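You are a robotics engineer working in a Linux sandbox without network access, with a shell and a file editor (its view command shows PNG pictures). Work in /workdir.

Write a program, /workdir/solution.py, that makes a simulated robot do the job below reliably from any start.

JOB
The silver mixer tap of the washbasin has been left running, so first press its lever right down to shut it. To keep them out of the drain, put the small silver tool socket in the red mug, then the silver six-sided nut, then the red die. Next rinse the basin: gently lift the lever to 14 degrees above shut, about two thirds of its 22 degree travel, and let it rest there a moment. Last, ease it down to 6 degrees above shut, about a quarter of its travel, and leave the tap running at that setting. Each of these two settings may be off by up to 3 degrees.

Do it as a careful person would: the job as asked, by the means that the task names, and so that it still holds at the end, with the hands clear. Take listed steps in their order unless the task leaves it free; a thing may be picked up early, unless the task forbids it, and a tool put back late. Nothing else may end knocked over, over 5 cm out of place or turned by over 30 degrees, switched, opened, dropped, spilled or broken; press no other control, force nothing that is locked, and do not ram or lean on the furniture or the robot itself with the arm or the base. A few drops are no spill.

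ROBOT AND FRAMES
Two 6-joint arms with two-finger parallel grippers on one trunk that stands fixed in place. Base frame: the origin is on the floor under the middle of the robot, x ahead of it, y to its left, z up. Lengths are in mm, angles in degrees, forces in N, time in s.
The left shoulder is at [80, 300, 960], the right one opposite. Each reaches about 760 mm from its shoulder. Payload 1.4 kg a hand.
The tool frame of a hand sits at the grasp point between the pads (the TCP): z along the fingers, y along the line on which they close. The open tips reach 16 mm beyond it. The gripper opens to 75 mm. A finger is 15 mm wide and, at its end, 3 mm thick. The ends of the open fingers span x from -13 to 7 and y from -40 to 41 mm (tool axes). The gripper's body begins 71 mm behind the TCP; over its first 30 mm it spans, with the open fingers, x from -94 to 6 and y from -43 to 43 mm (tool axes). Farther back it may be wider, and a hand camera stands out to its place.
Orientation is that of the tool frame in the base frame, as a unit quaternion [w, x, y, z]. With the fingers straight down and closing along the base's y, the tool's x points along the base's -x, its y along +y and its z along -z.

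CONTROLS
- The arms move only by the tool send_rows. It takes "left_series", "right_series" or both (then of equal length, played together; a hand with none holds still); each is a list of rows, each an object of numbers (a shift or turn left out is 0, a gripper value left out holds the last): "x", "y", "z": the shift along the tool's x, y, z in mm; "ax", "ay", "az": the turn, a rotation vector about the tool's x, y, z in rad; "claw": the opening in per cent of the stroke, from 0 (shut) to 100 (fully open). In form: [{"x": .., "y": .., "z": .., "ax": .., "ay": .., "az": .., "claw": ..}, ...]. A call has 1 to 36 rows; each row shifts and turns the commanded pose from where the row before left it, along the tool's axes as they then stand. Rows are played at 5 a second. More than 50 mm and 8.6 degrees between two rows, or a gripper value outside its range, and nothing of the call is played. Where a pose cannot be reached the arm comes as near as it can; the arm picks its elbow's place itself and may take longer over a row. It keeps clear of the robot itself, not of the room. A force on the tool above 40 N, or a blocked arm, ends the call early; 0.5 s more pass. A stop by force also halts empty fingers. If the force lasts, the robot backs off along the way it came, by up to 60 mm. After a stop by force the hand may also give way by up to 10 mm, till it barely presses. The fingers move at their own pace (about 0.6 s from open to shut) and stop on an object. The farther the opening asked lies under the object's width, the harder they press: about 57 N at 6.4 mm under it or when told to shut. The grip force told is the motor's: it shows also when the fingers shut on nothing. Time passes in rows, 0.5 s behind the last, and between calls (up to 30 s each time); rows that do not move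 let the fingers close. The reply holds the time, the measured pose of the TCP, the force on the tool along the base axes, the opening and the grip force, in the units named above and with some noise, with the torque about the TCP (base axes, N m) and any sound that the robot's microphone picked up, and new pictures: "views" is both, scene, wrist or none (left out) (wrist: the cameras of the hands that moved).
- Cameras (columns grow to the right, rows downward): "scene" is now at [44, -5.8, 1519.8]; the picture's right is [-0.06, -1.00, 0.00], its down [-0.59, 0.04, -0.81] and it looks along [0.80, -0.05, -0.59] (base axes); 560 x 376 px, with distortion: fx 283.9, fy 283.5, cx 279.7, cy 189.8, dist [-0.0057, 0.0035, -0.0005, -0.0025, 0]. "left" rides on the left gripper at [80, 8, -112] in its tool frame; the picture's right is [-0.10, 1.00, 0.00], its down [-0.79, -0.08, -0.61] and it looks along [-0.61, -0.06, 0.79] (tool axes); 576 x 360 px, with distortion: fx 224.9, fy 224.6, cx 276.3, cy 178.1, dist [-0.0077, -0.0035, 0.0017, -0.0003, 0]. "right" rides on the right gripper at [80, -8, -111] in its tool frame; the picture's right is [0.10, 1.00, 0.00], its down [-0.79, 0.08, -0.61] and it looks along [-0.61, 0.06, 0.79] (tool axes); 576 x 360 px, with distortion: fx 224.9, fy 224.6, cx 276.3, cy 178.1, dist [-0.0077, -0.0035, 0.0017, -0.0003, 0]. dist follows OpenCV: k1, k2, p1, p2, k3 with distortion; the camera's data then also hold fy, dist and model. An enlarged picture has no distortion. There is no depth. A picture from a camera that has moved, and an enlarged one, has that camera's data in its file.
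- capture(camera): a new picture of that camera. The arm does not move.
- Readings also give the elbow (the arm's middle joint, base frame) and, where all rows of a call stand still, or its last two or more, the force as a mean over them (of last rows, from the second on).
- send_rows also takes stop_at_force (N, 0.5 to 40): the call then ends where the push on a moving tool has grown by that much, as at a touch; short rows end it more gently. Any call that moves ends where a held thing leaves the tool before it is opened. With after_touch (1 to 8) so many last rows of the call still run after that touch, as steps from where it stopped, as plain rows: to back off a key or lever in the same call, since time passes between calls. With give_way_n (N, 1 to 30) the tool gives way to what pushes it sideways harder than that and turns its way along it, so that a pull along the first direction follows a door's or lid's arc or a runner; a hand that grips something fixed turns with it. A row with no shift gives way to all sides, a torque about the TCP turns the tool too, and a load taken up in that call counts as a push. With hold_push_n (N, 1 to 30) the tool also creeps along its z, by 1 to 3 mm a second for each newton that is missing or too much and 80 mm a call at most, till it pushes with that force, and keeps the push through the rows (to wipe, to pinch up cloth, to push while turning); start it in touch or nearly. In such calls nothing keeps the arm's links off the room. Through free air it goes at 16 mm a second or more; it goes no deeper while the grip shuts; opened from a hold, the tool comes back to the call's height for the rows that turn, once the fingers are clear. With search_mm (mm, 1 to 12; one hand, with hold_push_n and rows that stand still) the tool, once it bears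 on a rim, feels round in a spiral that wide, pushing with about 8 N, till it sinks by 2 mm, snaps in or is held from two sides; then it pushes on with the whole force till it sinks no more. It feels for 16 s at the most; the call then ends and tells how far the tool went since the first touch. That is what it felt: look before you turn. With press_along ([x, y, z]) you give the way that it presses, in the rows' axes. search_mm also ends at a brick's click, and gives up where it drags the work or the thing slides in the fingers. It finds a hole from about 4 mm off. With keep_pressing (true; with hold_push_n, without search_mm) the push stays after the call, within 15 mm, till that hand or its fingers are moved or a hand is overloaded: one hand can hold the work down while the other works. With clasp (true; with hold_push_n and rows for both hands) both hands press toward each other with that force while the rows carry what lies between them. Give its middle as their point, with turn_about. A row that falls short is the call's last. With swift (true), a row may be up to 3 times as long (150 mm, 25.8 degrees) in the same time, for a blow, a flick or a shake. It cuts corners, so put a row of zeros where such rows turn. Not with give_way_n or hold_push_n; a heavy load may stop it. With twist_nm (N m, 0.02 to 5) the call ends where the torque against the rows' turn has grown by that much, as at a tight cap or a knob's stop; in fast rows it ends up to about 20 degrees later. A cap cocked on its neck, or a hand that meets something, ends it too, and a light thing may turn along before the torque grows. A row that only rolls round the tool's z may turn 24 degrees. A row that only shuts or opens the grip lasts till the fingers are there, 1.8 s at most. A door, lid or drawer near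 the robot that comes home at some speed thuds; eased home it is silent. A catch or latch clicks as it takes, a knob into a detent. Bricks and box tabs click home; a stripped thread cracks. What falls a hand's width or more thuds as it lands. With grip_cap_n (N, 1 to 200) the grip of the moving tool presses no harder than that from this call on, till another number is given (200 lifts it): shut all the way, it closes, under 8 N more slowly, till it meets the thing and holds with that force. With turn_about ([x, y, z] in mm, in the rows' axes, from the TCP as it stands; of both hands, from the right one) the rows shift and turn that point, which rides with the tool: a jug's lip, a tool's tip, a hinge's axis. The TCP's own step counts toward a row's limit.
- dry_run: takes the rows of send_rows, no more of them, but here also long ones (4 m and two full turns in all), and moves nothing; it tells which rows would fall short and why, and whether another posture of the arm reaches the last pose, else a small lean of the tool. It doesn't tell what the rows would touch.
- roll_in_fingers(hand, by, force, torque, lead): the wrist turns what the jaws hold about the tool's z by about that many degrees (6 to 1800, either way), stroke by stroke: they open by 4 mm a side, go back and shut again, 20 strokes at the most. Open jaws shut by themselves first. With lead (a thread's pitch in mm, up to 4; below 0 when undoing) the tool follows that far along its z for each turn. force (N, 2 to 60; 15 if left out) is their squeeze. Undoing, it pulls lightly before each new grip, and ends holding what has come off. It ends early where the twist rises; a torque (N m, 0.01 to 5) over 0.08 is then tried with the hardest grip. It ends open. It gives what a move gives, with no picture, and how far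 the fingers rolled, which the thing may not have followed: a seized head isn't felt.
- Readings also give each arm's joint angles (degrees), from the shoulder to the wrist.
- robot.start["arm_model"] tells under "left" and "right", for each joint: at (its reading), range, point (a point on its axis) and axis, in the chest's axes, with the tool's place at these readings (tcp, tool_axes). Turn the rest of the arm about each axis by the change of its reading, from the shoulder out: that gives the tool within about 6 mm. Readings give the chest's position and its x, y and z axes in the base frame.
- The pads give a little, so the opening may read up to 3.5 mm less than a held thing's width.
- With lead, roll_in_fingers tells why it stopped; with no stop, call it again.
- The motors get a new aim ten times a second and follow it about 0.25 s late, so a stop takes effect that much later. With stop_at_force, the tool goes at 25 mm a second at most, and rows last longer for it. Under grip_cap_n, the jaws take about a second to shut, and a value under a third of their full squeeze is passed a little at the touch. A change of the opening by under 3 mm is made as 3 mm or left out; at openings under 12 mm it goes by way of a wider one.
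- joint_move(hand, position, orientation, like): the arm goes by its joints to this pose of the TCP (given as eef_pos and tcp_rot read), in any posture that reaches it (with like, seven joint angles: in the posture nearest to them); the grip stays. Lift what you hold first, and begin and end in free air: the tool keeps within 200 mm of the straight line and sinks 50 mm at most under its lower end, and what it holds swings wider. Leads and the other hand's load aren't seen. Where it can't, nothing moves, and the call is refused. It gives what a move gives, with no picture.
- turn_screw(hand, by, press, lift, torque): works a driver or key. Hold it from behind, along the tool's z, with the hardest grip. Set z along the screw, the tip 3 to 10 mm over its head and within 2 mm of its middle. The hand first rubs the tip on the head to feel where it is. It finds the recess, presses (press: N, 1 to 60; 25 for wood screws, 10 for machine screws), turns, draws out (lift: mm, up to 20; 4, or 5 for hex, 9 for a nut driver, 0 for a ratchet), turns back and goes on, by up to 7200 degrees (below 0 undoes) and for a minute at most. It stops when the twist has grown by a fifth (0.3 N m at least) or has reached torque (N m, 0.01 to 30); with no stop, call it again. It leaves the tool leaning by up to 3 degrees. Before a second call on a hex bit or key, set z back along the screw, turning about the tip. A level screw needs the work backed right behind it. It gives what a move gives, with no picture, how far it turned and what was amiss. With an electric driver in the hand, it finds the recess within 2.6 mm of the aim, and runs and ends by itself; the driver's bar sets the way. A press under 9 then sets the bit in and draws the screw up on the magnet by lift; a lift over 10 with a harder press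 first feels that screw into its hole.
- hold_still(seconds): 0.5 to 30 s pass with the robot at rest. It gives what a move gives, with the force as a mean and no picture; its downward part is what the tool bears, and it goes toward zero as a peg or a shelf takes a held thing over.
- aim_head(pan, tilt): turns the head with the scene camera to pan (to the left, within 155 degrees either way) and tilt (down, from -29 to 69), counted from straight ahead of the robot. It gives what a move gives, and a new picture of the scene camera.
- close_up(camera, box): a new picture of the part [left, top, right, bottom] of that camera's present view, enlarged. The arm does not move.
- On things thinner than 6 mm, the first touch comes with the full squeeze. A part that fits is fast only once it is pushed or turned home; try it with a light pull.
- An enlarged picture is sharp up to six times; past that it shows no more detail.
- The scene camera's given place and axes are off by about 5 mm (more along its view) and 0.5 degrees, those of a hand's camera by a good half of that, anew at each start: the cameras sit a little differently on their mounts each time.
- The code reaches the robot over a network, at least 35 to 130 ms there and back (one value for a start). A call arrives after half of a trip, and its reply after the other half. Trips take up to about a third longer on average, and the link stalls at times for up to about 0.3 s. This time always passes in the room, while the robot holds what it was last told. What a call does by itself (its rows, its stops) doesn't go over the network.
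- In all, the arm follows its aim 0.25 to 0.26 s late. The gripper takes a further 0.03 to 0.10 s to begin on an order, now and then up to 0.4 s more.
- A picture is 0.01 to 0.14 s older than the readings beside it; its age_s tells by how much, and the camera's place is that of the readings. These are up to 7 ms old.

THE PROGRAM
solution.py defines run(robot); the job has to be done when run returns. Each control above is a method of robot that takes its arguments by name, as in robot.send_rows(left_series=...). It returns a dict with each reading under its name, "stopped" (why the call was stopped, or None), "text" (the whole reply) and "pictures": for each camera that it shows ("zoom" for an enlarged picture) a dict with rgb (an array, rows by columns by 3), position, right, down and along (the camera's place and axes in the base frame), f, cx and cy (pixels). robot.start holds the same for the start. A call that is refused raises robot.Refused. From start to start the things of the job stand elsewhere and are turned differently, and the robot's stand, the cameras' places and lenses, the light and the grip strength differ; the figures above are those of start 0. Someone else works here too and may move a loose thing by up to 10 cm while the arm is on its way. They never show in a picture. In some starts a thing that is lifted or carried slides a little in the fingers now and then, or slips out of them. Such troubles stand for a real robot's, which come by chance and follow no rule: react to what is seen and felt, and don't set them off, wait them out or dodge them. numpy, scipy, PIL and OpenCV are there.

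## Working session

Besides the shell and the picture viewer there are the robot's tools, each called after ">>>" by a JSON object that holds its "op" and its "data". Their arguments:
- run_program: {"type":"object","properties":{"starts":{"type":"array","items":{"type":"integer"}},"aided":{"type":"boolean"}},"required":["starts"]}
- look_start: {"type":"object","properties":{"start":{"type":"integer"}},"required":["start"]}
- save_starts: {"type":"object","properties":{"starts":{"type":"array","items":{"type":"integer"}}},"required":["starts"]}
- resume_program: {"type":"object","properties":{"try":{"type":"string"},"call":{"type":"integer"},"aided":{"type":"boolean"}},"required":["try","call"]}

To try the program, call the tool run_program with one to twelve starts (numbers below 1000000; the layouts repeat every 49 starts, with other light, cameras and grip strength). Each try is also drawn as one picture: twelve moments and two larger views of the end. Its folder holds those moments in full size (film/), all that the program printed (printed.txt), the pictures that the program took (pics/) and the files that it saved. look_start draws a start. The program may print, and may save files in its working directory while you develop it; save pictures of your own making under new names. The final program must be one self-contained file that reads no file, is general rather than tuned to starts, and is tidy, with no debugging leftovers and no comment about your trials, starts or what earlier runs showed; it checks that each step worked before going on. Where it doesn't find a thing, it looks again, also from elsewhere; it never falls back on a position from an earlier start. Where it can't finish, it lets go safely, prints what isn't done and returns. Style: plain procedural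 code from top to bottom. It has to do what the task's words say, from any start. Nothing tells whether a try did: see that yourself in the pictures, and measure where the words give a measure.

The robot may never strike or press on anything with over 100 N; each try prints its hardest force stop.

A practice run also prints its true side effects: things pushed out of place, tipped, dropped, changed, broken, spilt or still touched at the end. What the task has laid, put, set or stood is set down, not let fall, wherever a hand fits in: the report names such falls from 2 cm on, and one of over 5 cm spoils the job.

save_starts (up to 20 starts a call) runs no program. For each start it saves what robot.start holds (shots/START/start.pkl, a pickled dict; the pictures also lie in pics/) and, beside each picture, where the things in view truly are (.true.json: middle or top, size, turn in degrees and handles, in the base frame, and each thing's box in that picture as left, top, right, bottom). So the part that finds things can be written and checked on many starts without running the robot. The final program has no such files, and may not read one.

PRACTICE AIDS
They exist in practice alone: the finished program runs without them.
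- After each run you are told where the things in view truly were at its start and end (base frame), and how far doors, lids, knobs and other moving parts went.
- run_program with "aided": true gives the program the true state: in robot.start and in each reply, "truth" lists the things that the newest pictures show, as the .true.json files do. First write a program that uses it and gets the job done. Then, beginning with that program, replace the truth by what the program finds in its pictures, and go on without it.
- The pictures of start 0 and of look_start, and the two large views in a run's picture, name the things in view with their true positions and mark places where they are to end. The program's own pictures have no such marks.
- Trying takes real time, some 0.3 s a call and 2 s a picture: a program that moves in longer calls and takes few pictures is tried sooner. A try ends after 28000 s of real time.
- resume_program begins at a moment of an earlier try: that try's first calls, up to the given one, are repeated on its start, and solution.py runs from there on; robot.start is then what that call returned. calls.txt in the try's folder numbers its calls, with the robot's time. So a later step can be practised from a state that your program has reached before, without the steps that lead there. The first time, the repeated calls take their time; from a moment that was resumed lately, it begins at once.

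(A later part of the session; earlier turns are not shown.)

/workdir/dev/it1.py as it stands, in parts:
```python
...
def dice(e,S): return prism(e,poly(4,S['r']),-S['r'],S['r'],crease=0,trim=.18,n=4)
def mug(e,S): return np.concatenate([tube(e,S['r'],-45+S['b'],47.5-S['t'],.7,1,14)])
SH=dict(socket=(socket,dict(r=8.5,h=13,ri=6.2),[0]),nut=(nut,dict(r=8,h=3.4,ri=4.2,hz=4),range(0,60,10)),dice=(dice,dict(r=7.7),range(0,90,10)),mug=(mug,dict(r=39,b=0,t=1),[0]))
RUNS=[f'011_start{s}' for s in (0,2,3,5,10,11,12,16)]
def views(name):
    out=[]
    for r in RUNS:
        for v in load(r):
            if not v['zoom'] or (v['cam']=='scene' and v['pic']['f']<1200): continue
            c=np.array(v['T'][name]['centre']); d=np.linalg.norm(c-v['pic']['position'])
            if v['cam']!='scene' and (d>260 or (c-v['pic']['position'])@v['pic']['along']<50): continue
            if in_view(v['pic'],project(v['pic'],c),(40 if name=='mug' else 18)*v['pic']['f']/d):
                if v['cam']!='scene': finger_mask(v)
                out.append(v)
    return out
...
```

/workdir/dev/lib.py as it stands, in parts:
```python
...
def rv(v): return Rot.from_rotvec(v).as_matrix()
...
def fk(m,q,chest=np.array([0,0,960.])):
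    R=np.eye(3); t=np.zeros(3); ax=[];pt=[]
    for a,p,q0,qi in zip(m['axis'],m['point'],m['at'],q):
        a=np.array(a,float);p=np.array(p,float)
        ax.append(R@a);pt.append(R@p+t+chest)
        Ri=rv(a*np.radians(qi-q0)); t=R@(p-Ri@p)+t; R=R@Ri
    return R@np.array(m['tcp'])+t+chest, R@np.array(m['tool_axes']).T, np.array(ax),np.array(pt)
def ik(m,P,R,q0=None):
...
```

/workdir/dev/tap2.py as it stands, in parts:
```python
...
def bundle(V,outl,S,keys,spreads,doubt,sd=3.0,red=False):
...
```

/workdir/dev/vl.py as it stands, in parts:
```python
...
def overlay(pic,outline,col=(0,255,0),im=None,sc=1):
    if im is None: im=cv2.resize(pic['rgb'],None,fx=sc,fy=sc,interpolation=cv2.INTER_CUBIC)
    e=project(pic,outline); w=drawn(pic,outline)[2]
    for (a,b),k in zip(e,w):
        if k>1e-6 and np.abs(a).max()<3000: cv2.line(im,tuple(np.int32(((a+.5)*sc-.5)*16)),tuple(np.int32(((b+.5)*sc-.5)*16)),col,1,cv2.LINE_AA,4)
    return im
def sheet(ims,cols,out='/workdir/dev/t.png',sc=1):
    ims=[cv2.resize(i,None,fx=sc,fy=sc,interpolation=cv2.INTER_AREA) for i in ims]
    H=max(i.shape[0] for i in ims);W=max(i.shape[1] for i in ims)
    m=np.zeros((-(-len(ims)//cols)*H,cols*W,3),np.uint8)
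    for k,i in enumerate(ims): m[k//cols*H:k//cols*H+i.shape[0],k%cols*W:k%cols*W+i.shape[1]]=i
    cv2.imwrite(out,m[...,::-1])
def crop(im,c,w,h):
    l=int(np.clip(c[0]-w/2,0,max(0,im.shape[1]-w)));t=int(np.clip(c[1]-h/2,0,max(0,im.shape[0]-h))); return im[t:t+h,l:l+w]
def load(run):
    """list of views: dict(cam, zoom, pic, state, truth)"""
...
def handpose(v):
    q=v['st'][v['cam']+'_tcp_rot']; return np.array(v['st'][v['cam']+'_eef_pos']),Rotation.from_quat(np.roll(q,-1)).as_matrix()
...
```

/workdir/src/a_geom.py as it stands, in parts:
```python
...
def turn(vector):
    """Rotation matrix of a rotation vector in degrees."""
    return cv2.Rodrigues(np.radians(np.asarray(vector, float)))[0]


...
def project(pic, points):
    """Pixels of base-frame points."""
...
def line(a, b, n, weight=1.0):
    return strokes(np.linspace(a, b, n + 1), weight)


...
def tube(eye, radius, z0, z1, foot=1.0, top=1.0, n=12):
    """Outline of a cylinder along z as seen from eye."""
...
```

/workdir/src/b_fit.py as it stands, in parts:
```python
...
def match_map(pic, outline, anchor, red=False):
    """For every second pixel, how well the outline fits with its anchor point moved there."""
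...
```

View /workdir/dev/t.png

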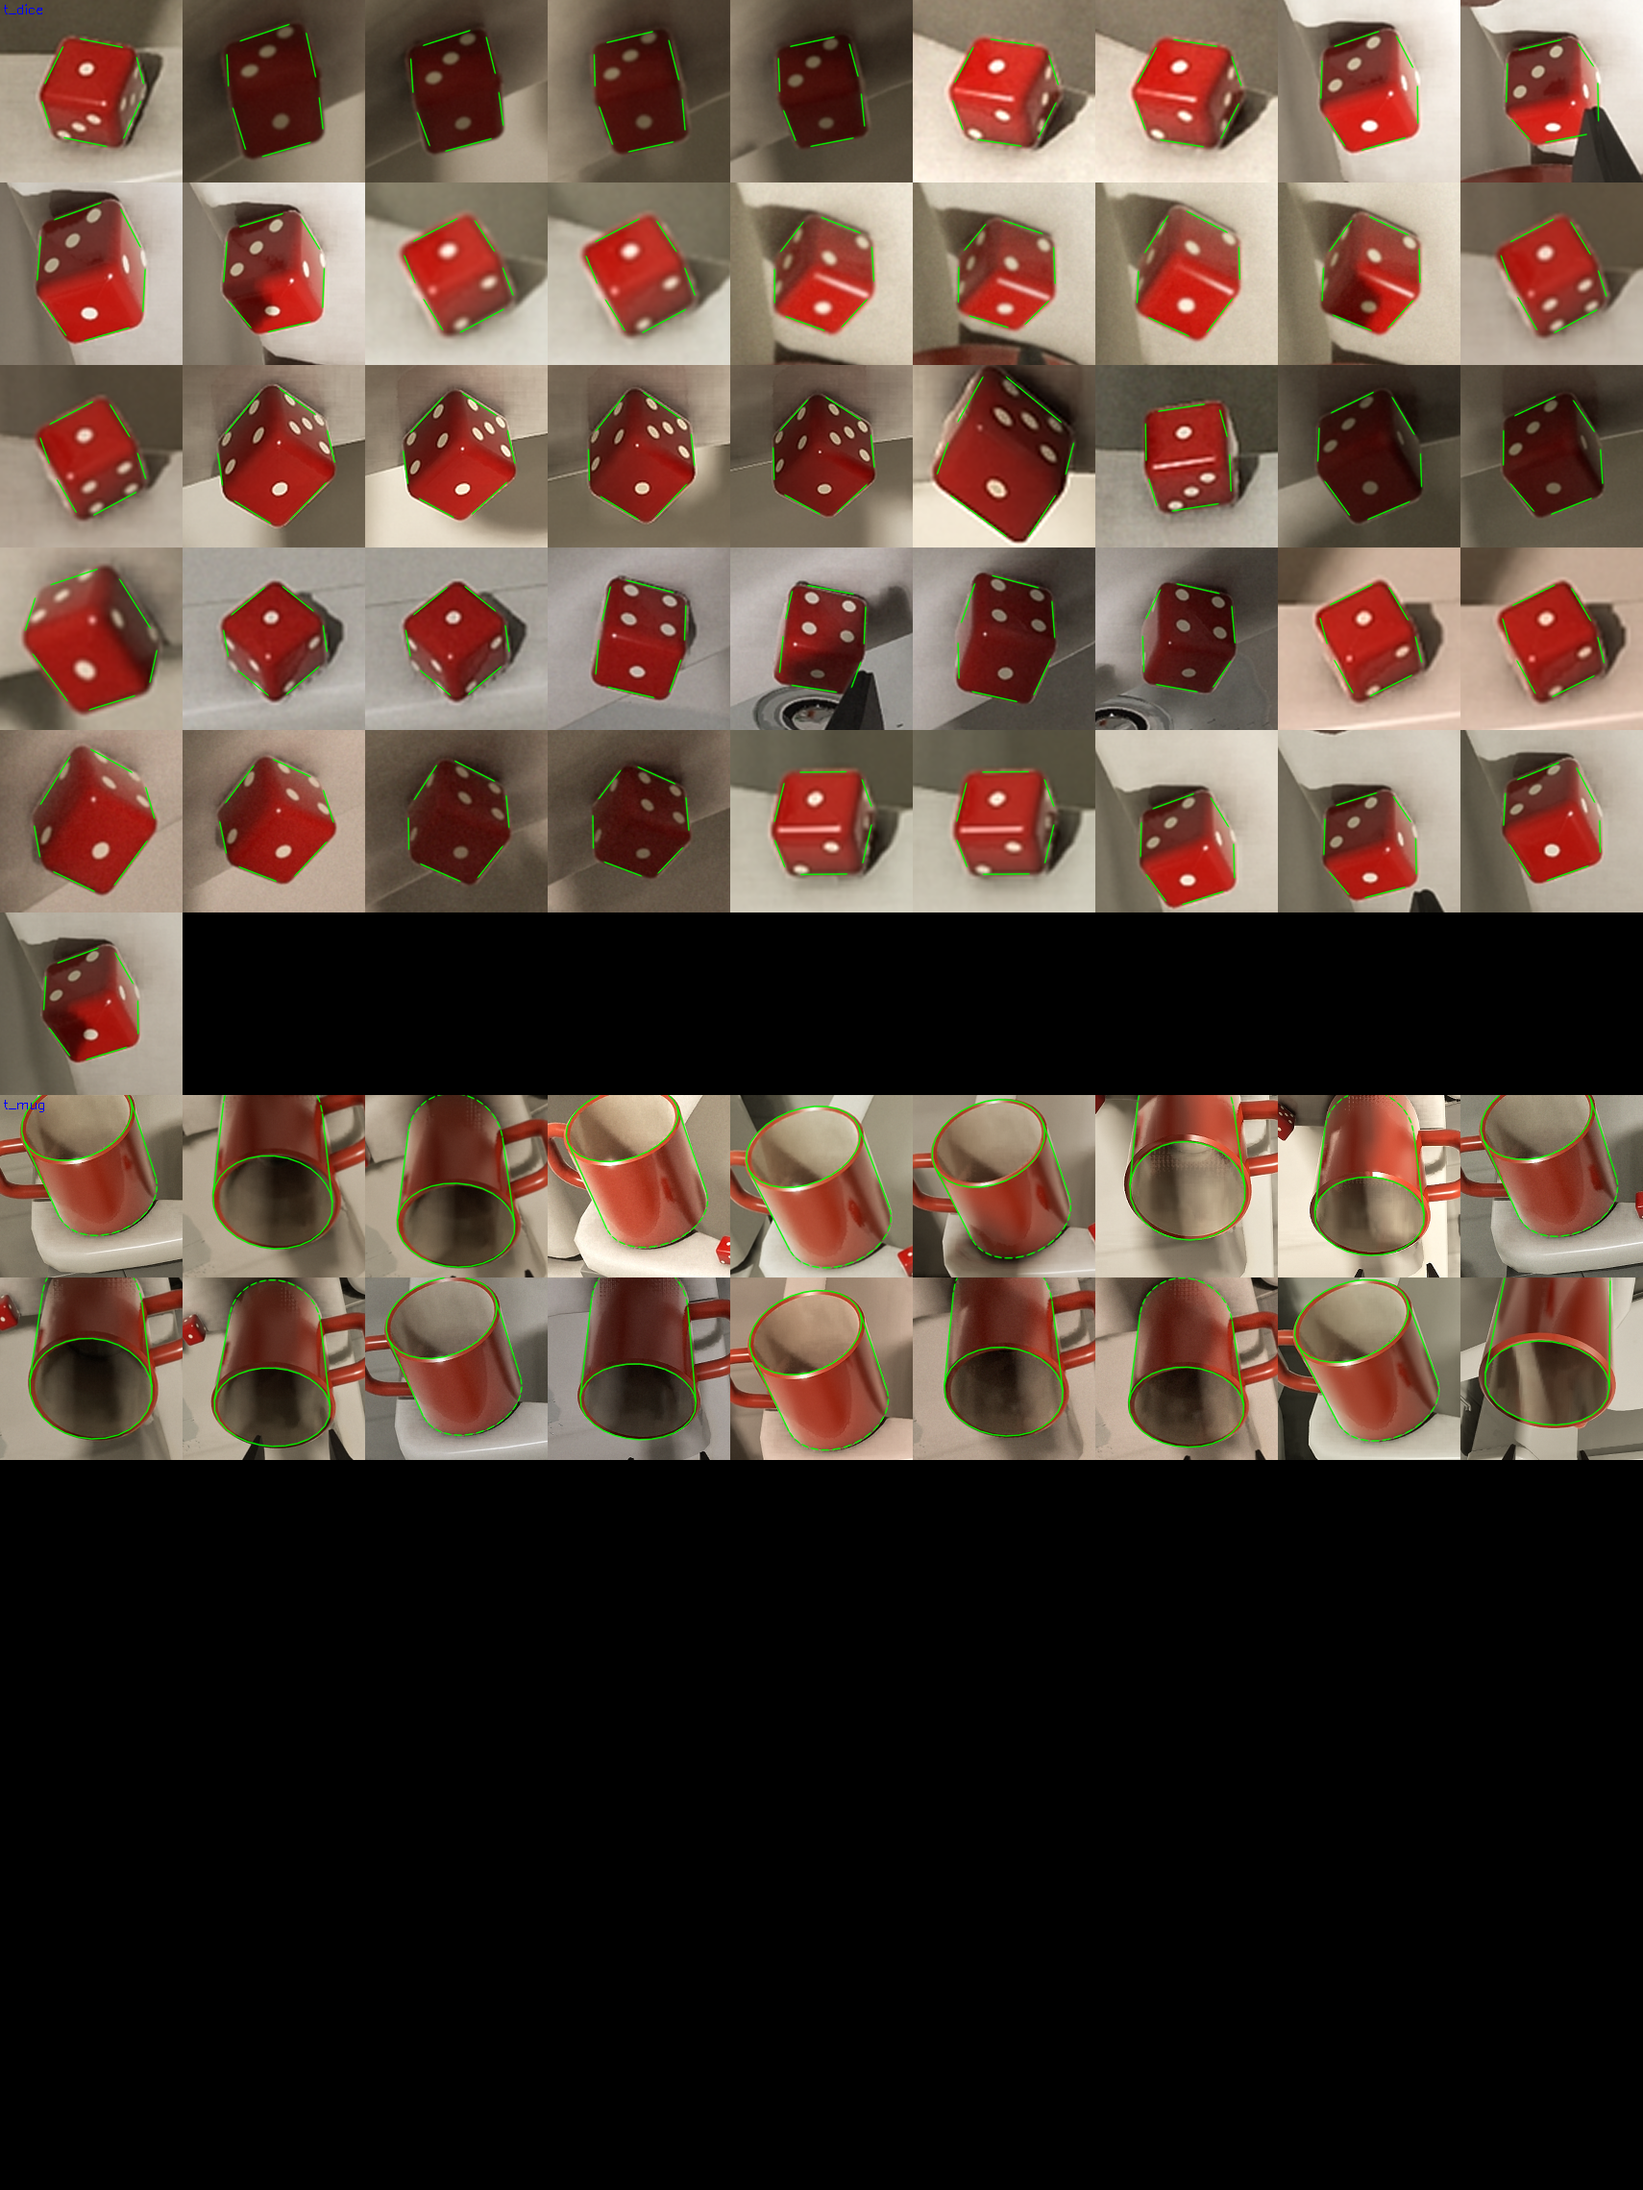

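```bash
cd /workdir/dev && python - <<'E'
import re
s=open('it1.py').read()
s=s.replace("def mug(e,S): return np.concatenate([tube(e,S['r'],-45+S['b'],47.5-S['t'],.7,1,14)])",
"""def mug(e,S):
    a=np.arctan2(e[1],e[0])
    return np.concatenate([tube(e,S['r'],-47.5,S['t'],.5,0,14),arc(S['r'],S['t'],a+1.4,a+2*np.pi-1.4,16),arc(S['ri'],S['ti'],n=32)])""")
s=s.replace("dict(r=39,b=0,t=1)","dict(r=39,ri=36,t=46.5,ti=47)")
s=s.replace("for v in load(r):\n","for v in load(r):\n            t=v['T']['mug']\n            if 'fixed' not in t: t['fixed']=1; t['centre']=np.array(t['centre'])-19.5*turn([0,0,t['yaw']])[:,0]*np.sign(turn([0,0,t['yaw']])[:,0]@(np.array(t['handles'][0])-t['centre']))\n")
open('it1.py','w').write(s)
E
python it1.py mug | sed -n '1p;9,$p' &
cat > fg1.py <<'E'
from vl import *
from tap2 import bundle
def fingers(w,S):
    out=[]
    for s in (1,-1):
        out+=[line([3,s*(w+S['a0']),16],[S['xa'],s*(w+S['a1']),-6],8),line([6.5,s*(w+S['b0']),14.5],[6.5,s*(w+S['b1']),-6],8),line([6.5,s*(w+.5),S['z']],[6.5,s*(w+2.5),S['z']],3)]
    return np.concatenate(out)
S=dict(a0=0,a1=0,xa=-20,b0=3,b1=7,z=16)
V=[]
for n in range(30):
    try: st=pickle.load(open(f'/workdir/shots/{n}/start.pkl','rb'))
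    except: continue
    for h in ('left','right'): V.append(dict(cam=h,pic=st['pictures'][h],st=st,run=n))
for r in ('011_start0','011_start2','011_start3','011_start5','011_start10','011_start11','011_start12','011_start16'):
    V+=[v for v in load(r) if v['zoom'] and v['i'] in (19,41)]
def outl(v,x,S):
    p,R=handpose(v); return (fingers(v['st'][v['cam']+'_gripper_width']/2,S)+x)@R.T+p
for v in V:
    pic=v['pic']; p,R=handpose(v); c=p+R@[6.5,0,16]; eye=pic['position']; C=[]
    for k in (.94,.97,1,1.03,1.06):
        q=eye+(c-eye)*k; m=match_map(pic,outl(v,R.T@(q-c),S),q)
        u,w=project(pic,q)/2; yy,xx=np.indices(m.shape); m=m*(np.hypot(xx-u,yy-w)<12*pic['f']/2/150)
        i,j=np.unravel_index(m.argmax(),m.shape); C.append((m[i,j],R.T@(eye+ray(pic,2*j,2*i)*((q-eye)@pic['along'])-c)))
    v['x'],v['s']=max((fit([pic],lambda x,pic:outl(v,x,S),x,np.zeros(3),[3,3,3],spreads=(2,1.5,1,1,1)) for _,x in sorted(C,key=lambda c:-c[0])[:2]),key=lambda c:c[1])
bundle([v for v in V if v['s']>.5],outl,S,['a0','a1','b0','b1','z'],(1.5,1.5,1,1,1,1,1,1),lambda v:[3,3,3],sd=1)
X=np.array([v['x'] for v in V[:60]]); print(X.mean(0),X.std(0),np.round([v['s'] for v in V],2))
for v in V[60:]: print(v['run'],v['cam'],v['x'],[u['x'] for u in V[:60] if u['run']==int(v['run'][9:]) and u['cam']==v['cam']])
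ims=[]
for v in V[:8]+V[60:68]:
    sc=4.5*150/v['pic']['f']; p,R=handpose(v); ims.append(crop(overlay(v['pic'],outl(v,v['x'],S),sc=sc),project(v['pic'],p+R@[6.5,0,4])*sc,440,200))
sheet(ims,4)
E
python fg1.py; wait; python - <<'E'
import cv2,numpy as np
a=cv2.imread('/workdir/dev/t.png');b=cv2.imread('/workdir/dev/t_mug.png');b=cv2.copyMakeBorder(b,0,0,0,a.shape[1]-b.shape[1],0);cv2.imwrite('/workdir/dev/t.png',np.vstack([a,b]))
E
```

```text
17 {'name': 'mug', 'centre': array([540.3, 131.5, 898. ]), 'size': [117.0, 78.0, 95.0], 'yaw': 91.0, 'tilt': 0, 'foot_top_z': [850.0, 945.0], 'handles': [[538.0, 203.0, 904.0]], 'fixed': 1}
1 0.707 {'r': 39.0, 'ri': 36.4, 't': 44.3, 'ti': 43.4}
011_start0 10 scene [  4.9   2.9   5.7   0.3  -0.1 312.3] depth -0.7 0.69 None
011_start0 34 left [   -1.7    -5.3     2.3    -1.8     1.3 -1248. ] depth -1.3 0.75 None
011_start0 36 left [   -0.7    -4.2     1.5    -2.4     0.5 -1484.6] depth -0.3 0.71 None
011_start2 10 scene [ -0.    3.4  -1.3   0.3  -0.  180. ] depth 0.9 0.68 None
011_start3 10 scene [  7.   -4.1   4.7   0.4  -0.1 548.5] depth 1.7 0.68 None
011_start5 10 scene [  5.3  -3.8  -2.2   0.3   0.1 563.1] depth 3.7 0.71 None
011_start5 34 left [  0.    5.1  -8.7   0.1  -0.1 763.7] depth 6.4 0.62 None
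011_start5 36 left [   5.8    2.6  -11.3    1.1    2.4 2114.6] depth 11.7 0.64 None
011_start10 10 scene [  0.7  -4.1   6.5  -0.   -0.2 238.1] depth -5.3 0.72 None
011_start10 34 left [  1.9   0.4   6.1   1.1  -0.9 203.6] depth -4.2 0.74 None
011_start10 36 left [    1.9    -2.3     6.1     0.7    -1.8 -2087.4] depth -3.1 0.73 None
011_start11 10 scene [  2.4   9.5   1.2   0.6  -0.2 638.5] depth 2.2 0.75 None
011_start11 36 left [   6.9    1.4    2.3    1.2   -1.  -445.4] depth 1.7 0.74 None
011_start12 10 scene [ -4.7   4.8  -0.7   0.4  -0.2 277.9] depth -1.5 0.73 None
011_start12 34 left [   7.    -8.6    3.7   -1.9    0.6 -622.1] depth 3.0 0.73 None
011_start12 36 left [   7.4   -7.8    2.1   -2.1    0.4 -415. ] depth 4.5 0.7 None
011_start16 10 scene [  5.4   1.5   3.3   0.5  -0.3 530.8] depth 1.1 0.7 None
1.5 0.744 {'a0': -0.4, 'a1': -0.6, 'b0': 2.4, 'b1': 6.1, 'z': 14.9}
1.5 0.743 {'a0': -0.4, 'a1': -0.7, 'b0': 2.3, 'b1': 5.9, 'z': 14.3}
1 0.744 {'a0': -0.5, 'a1': -0.7, 'b0': 2.1, 'b1': 5.8, 'z': 13.8}
1 0.745 {'a0': -0.5, 'a1': -0.7, 'b0': 2.1, 'b1': 5.7, 'z': 13.6}
1 0.745 {'a0': -0.5, 'a1': -0.7, 'b0': 2.0, 'b1': 5.7, 'z': 13.5}
1 0.745 {'a0': -0.5, 'a1': -0.7, 'b0': 2.0, 'b1': 5.7, 'z': 13.4}
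1 0.744 {'a0': -0.5, 'a1': -0.7, 'b0': 2.0, 'b1': 5.7, 'z': 13.4}
1 0.745 {'a0': -0.5, 'a1': -0.7, 'b0': 2.0, 'b1': 5.7, 'z': 13.4}
[ 0.3 -0.8  0.4] [2.2 1.8 1.9] [0.8 0.8 0.7 0.8 0.8 0.8 0.7 0.8 0.7 0.7 0.5 0.8 0.5 0.7 0.7 0.8 0.8 0.8 0.6 0.7 0.7 0.8 0.8 0.7 0.8 0.8 0.5 0.8 0.8 0.8 0.8 0.7 0.7 0.9 0.8 0.5 0.6 0.7 0.6 0.8 0.6 0.7 0.8 0.8 0.9 0.8 0.7 0.8 0.8
 0.7 0.7 0.7 0.8 0.8 0.7 0.8 0.9 0.5 0.8 0.7 0.8 0.8 0.5 0.9 0.6 0.8 0.6 0.8 0.8 0.9 0.  0.8 0.8 0.8 0.6 0.9]
011_start0 left [ 1.1 -2.3 -0.1] [array([ 0.3, -2.5,  0.7])]
011_start0 right [ 0.5 -1.4 -2.5] [array([-0.4, -1.3, -1. ])]
011_start2 right [ 0.8  0.6 -3.4] [array([-0.4,  0.7, -1. ])]
011_start2 right [ 0.4  0.4 -2.4] [array([-0.4,  0.7, -1. ])]
011_start3 right [ 0.9  1.9 -1. ] [array([ 0.2,  1.6, -0.1])]
011_start3 right [ 0.7  2.1 -0.5] [array([ 0.2,  1.6, -0.1])]
011_start5 left [-2.3 -1.5  3.1] [array([-3.7, -2.4,  1.6])]
011_start5 right [ 0.7 -1.2  3. ] [array([ 0.1, -1.8,  3.6])]
011_start10 left [ 2.7 -2.2 -2. ] [array([ 2.5, -3. , -0.3])]
011_start10 right [ 0.8 -5.  -0.5] [array([-0.2, -4.7,  0.9])]
011_start11 left [-0.1 -0.1 -0. ] [array([-1.2, -0.7,  1.7])]
011_start11 right [ 2.4 -1.9 -3. ] [array([ 1.4, -1.8, -0.8])]
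011_start12 left [-4.5 -2.1  4.2] [array([-4.3, -2.1,  3.2])]
011_start12 right [ 0.2  1.4 -5. ] [array([-0.3,  1.3, -3.6])]
011_start16 right [ 0.2 -0.8  1.2] [array([-0.8, -0.7,  2.2])]
011_start16 right [-0.3 -0.7  1.9] [array([-0.8, -0.7,  2.2])]
```

View /workdir/dev/t.png

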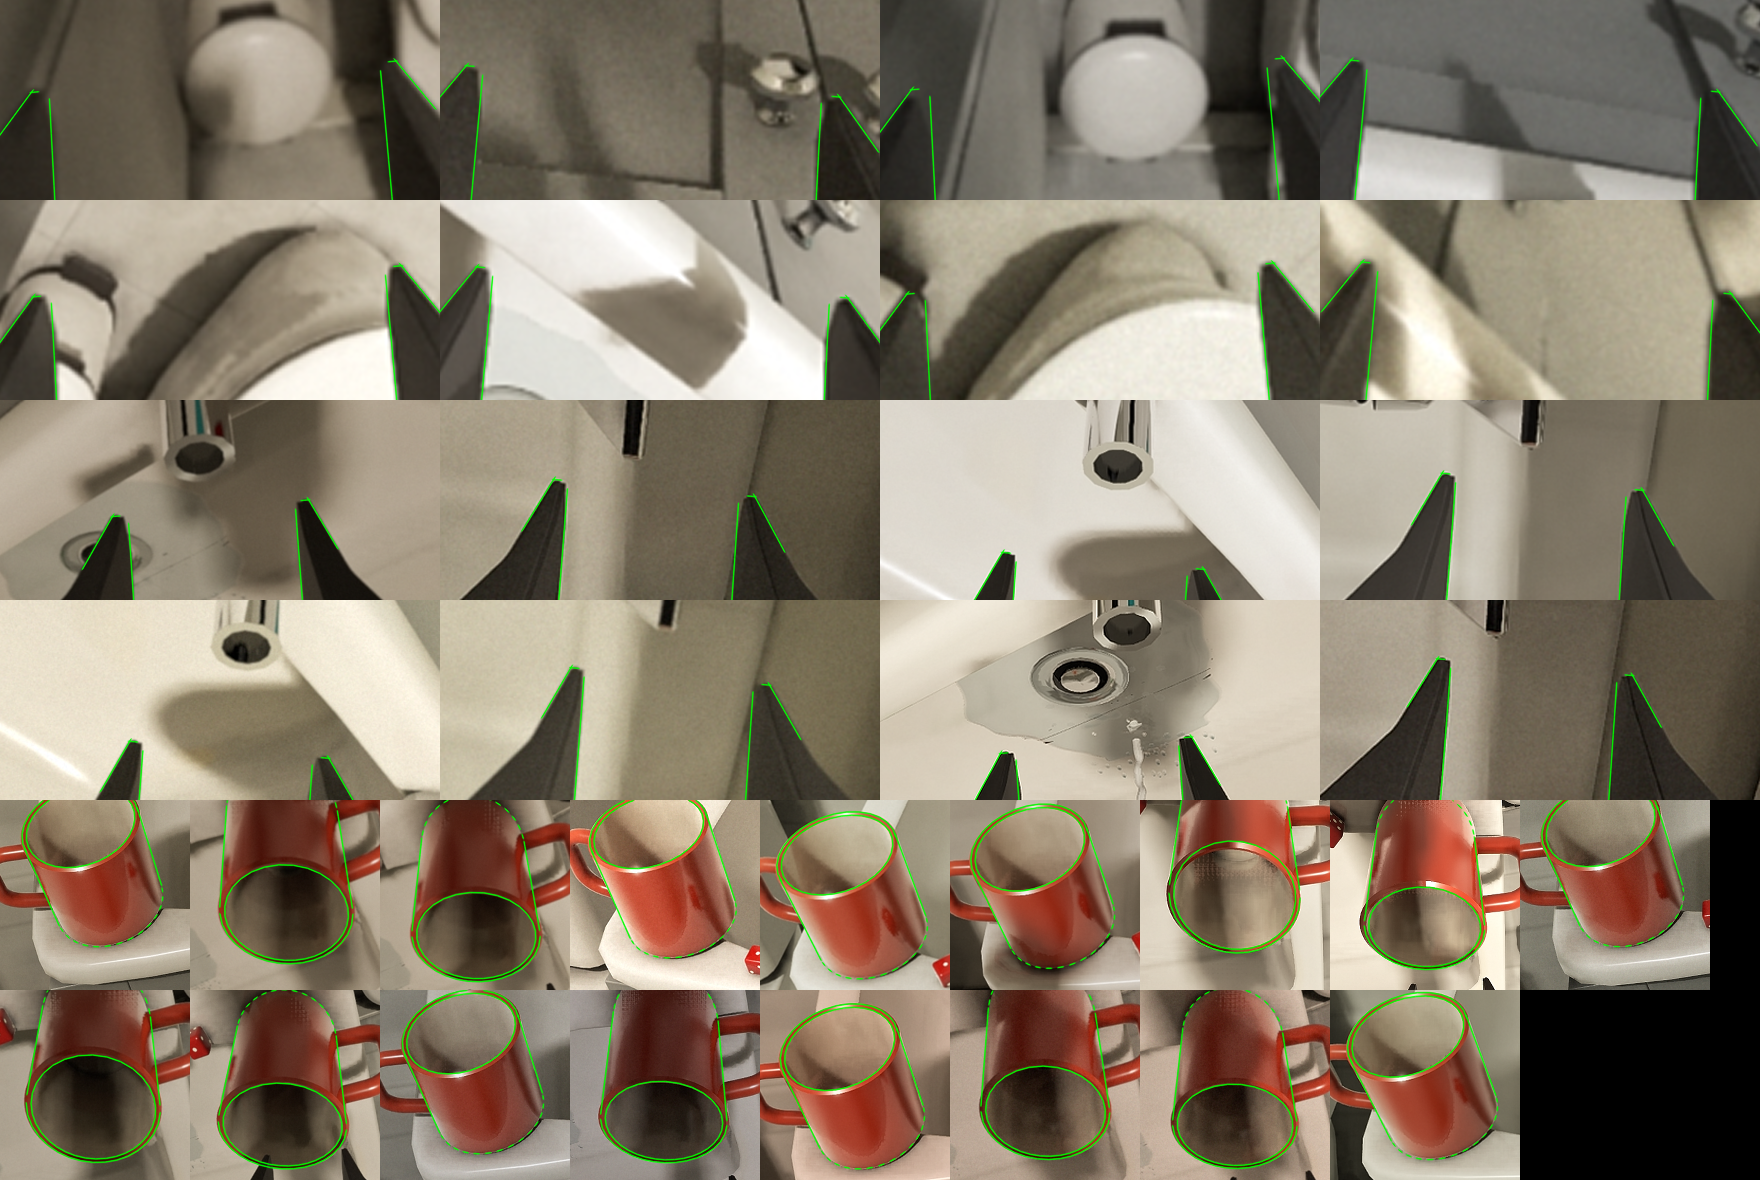

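```bash
cd /workdir/dev
cat > lag.py <<'E'
from lib import *
np.set_printoptions(precision=2,suppress=True,linewidth=200)
allr=[]
for s in (0,2,3,5,10,11,12,16):
    L=pickle.load(open(f'/workdir/runs/011_start{s}/log.pkl','rb')); st=L[0][2]
    for h in ('left','right'):
        m=st['arm_model'][h]; q=np.array(m['at']); p,R=fk(m,q)[:2]; qr=q.copy(); rec=[]
        for n,k,o in L[1:]:
            if n=='send_rows' and h+'_series' in k:
                for r in k[h+'_series']:
                    p=p+R@[r.get(a,0) for a in 'xyz']; R=R@rv([r.get('a'+a,0) for a in 'xyz'])
                q1,e=ik(m,p,R,q); qn=np.array(o[h+'_joint angles'])
                if o['stopped'] or 'reach' in o['text']: break
                rec.append((q1-q,q1-qn)); q=q1
        if len(rec)>6:
            d=np.array([r[0] for r in rec]); l=np.array([r[1] for r in rec])
            out=[]
            for j in (0,1,3,4,5,6):
                a=l[d[:,j]>2.2,j]; b=l[d[:,j]<-2.2,j]
                out.append('%5.2f±%.2f/%5.2f±%.2f'%(a.mean() if len(a) else np.nan,a.std() if len(a) else 0,b.mean() if len(b) else np.nan,b.std() if len(b) else 0))
            print(s,h[0],' | '.join(out))
            if s==0: print(np.c_[d[:,[0,1,3,4,5,6]],l[:,[0,1,3,4,5,6]]])
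E
python lag.py 2>&1; python - <<'E'
import pickle
st=pickle.load(open('/workdir/shots/0/start.pkl','rb'))
print({k:v for k,v in st.items() if k not in('pictures','text')})
print({k:v for k,v in st['pictures']['left'].items() if k!='rgb'})
E
```

```text
0 l -0.02±0.01/-0.16±0.23 |  1.03±0.40/-0.79±0.58 |  0.47±0.91/-0.82±1.13 |  0.41±0.54/-0.48±0.49 |   nan±0.00/  nan±0.00 |   nan±0.00/  nan±0.00
[[  -0.01   -1.8    -6.62    8.43    0.01    0.03    0.01   -0.42   -1.03    0.55    0.06    0.03]
 [   0.     -0.19  -13.39   13.58    0.      0.      0.01   -0.51   -0.82    0.33    0.06    0.03]
 [  -0.28  -56.95   61.15  -49.21    0.36    0.29   -0.08   -0.56    0.54   -0.28    0.22    0.01]
 [  32.05   85.21 -111.8    46.59   -0.01   -0.01   -0.03    0.95   -1.56    0.91   -0.09   -0.2 ]
 [   0.     -9.17   29.95  -20.77    0.      0.     -0.03   -0.93    0.29   -0.26   -0.09   -0.2 ]
 [   0.     -0.69    8.48   -7.8     0.      0.     -0.03   -0.82    0.47   -0.56   -0.09   -0.2 ]
 [  -0.      9.81  -38.32   28.51   -0.     -0.     -0.03    1.19   -1.55    0.45   -0.09   -0.2 ]
 [   9.32   -5.55   19.46  -33.91    0.     -0.     -0.01   -1.76    2.31   -1.66    0.01   -0.2 ]
 [  -0.      4.57    1.69   -1.26   -0.      0.     -0.01    0.91   -0.1    -0.01   -0.09   -0.2 ]
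 [  -0.      8.46  -10.9     7.44   -0.      0.     -0.01    0.27    0.2     0.12    0.01   -0.1 ]
 [   0.    -13.04    9.25   -6.2     0.     -0.     -0.01   -0.07   -0.35   -0.28   -0.09   -0.1 ]
 [ -13.25   -2.28   -4.84   27.12   -0.      0.     -0.06   -1.16    1.31   -0.66   -0.19    0.2 ]
 [   0.     -4.9    21.36  -16.46    0.      0.     -0.16   -1.25    0.97   -0.62   -0.19    0.2 ]
 [   0.     -0.22    7.64   -7.42    0.      0.     -0.16   -0.57   -0.19   -0.14   -0.19    0.2 ]
 [  -0.      5.12  -29.     23.88   -0.     -0.     -0.16    1.54   -2.29    1.14   -0.19    0.2 ]
 [ -10.89   -7.35    7.12   -4.77    0.      0.      0.06    0.09   -0.97    0.17   -0.09    0.1 ]
 [  -0.      4.55   -0.95    1.4    -0.      0.      0.06    1.34   -1.21    0.27   -0.09    0.1 ]
 [ -17.23  -73.86   83.73  -29.86    0.01    0.01   -0.48   -0.72    1.21   -0.69   -0.28    0.01]]
2 r  0.17±0.07/-0.25±0.12 |  0.99±0.36/-0.80±0.57 |  0.29±0.47/-0.83±0.77 |  0.53±0.43/-0.27±0.32 |  0.48±0.00/-0.39±0.00 |  0.18±0.00/  nan±0.00
3 r  0.16±0.09/-0.32±0.20 |  0.75±0.22/-0.50±0.18 |  0.39±0.12/-0.73±0.33 |  0.36±0.23/-0.44±0.23 |  0.44±0.00/-0.11±0.00 |  0.34±0.00/  nan±0.00
5 l  0.06±0.00/-0.21±0.12 |  1.06±0.17/-0.52±0.11 |  0.29±0.24/-0.90±0.47 |  0.54±0.25/-0.32±0.18 |   nan±0.00/  nan±0.00 |   nan±0.00/  nan±0.00
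10 l  0.08±0.06/-0.15±0.32 |  0.63±0.42/-0.96±0.45 |  0.37±0.59/-0.20±0.63 |  0.31±0.26/-0.29±0.41 |   nan±0.00/  nan±0.00 |   nan±0.00/  nan±0.00
11 l  0.05±0.06/-0.06±0.18 |  0.74±0.34/-0.58±0.39 | -0.00±0.74/-0.57±1.09 |  0.47±0.61/ 0.07±0.40 |   nan±0.00/  nan±0.00 |   nan±0.00/  nan±0.00
12 l  0.06±0.00/-0.21±0.23 |  0.42±1.31/-0.69±0.32 |  0.31±0.59/-0.02±2.21 |  0.27±1.16/-0.35±0.31 |   nan±0.00/  nan±0.00 |   nan±0.00/  nan±0.00
16 r  0.30±0.05/ 0.04±0.15 |  0.77±0.27/-0.23±0.08 |  0.46±0.17/-0.70±0.39 |  0.33±0.34/-0.42±0.39 |  0.28±0.00/  nan±0.00 |  0.37±0.00/  nan±0.00
{'stopped': None, 'time_s': 0.0, 'left_eef_pos': [397.1, 297.5, 885.9], 'left_tcp_rot': [0.0, 0.005, 1.0, -0.003], 'left_ft_force': [0.0, -0.2, -0.2], 'left_wrist_torque': [-0.01, -0.01, -0.04], 'left_gripper_width': 75.2, 'left_grasp_force': 0.0, 'left_joint angles': [0.3, 26.7, 0.0, 93.1, 60.2, 89.6, -0.3], 'left_elbow': [199.1, 298.8, 1196.1], 'right_eef_pos': [397.0, -299.3, 884.7], 'right_tcp_rot': [0.0, -0.003, 1.0, 0.003], 'right_ft_force': [0.1, -0.5, -0.5], 'right_wrist_torque': [0.01, 0.0, 0.02], 'right_gripper_width': 75.2, 'right_grasp_force': 0.0, 'right_joint angles': [0.0, 26.7, 0.0, 93.3, 59.9, 89.7, -0.3], 'right_elbow': [198.9, -300.0, 1195.9], 'chest position': [-0.1, -0.0, 960.1], 'chest axes': [[1.0, 0.0, 0.0], [0.0, 1.0, 0.0], [0.0, 0.0, 1.0]], 'head pan, tilt': [-3.7, 36.3], 'arm_model': {'left': {'at': [0.32, 26.68, 0.0, 93.09, 60.22, 89.65, -0.3], 'range': [[-148.0, 173.0], [-88.0, 118.0], [0.0, 0.0], [2.0, 175.0], [-88.0, 88.0], [2.0, 178.0], [-118.0, 118.0]], 'point': [[60.0, 300.0, -40.9], [80.0, 299.9, 0.0], [80.0, 299.9, 0.0], [198.5, 299.2, 235.9], [441.0, 297.9, 166.3], [480.5, 297.7, 92.4], [441.0, 297.7, 57.0]], 'axis': [[0.0, 0.0, -1.0], [0.0055, 1.0, 0.0], [0.0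, 0.0, 0.0], [0.0055, 1.0, 0.0], [0.0055, 1.0, 0.0], [1.0, -0.0055, 0.0002], [-0.0001, 0.0062, 1.0]], 'slides': [False, False, False, False, False, False, False], 'tcp': [397.0, 297.4, -74.0], 'tool_axes': [[-0.9999, 0.0107, -0.0002], [0.0107, 0.9999, -0.0062], [0.0001, -0.0062, -1.0]]}, 'right': {'at': [-0.01, 26.73, 0.0, 93.32, 59.91, 89.65, -0.3], 'range': [[-148.0, 173.0], [-88.0, 118.0], [0.0, 0.0], [2.0, 175.0], [-88.0, 88.0], [2.0, 178.0], [-118.0, 118.0]], 'point': [[60.0, -300.0, -40.9], [80.0, -300.0, 0.0], [80.0, -300.0, 0.0], [198.7, -300.0, 235.8], [440.9, -300.0, 165.0], [480.4, -300.1, 91.0], [440.9, -299.8, 55.7]], 'axis': [[0.0, 0.0, 1.0], [0.0001, 1.0, 0.0], [0.0, 0.0, 0.0], [0.0001, 1.0, 0.0], [0.0001, 1.0, 0.0], [-1.0, 0.0001, -0.0007], [0.0007, 0.0061, -1.0]], 'slides': [False, False, False, False, False, False, False], 'tcp': [397.0, -299.3, -75.3], 'tool_axes': [[-1.0, -0.0051, -0.0007], [-0.0052, 1.0, 0.0061], [0.0007, 0.0061, -1.0]]}}}
{'position': array([316.7, 305.8, 999.3]), 'right': array([ 0.1084,  0.9941, -0.0063]), 'down': array([ 0.7861, -0.0818,  0.6127]), 'along': array([ 0.6086, -0.0714, -0.7903]), 'f': 224.9, 'cx': 276.3, 'cy': 178.1, 'fy': 224.6, 'dist': array([-0.0077, -0.0035,  0.0017, -0.0003,  0.    ]), 'model': 'radial', 'age_s': 0.028}
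```

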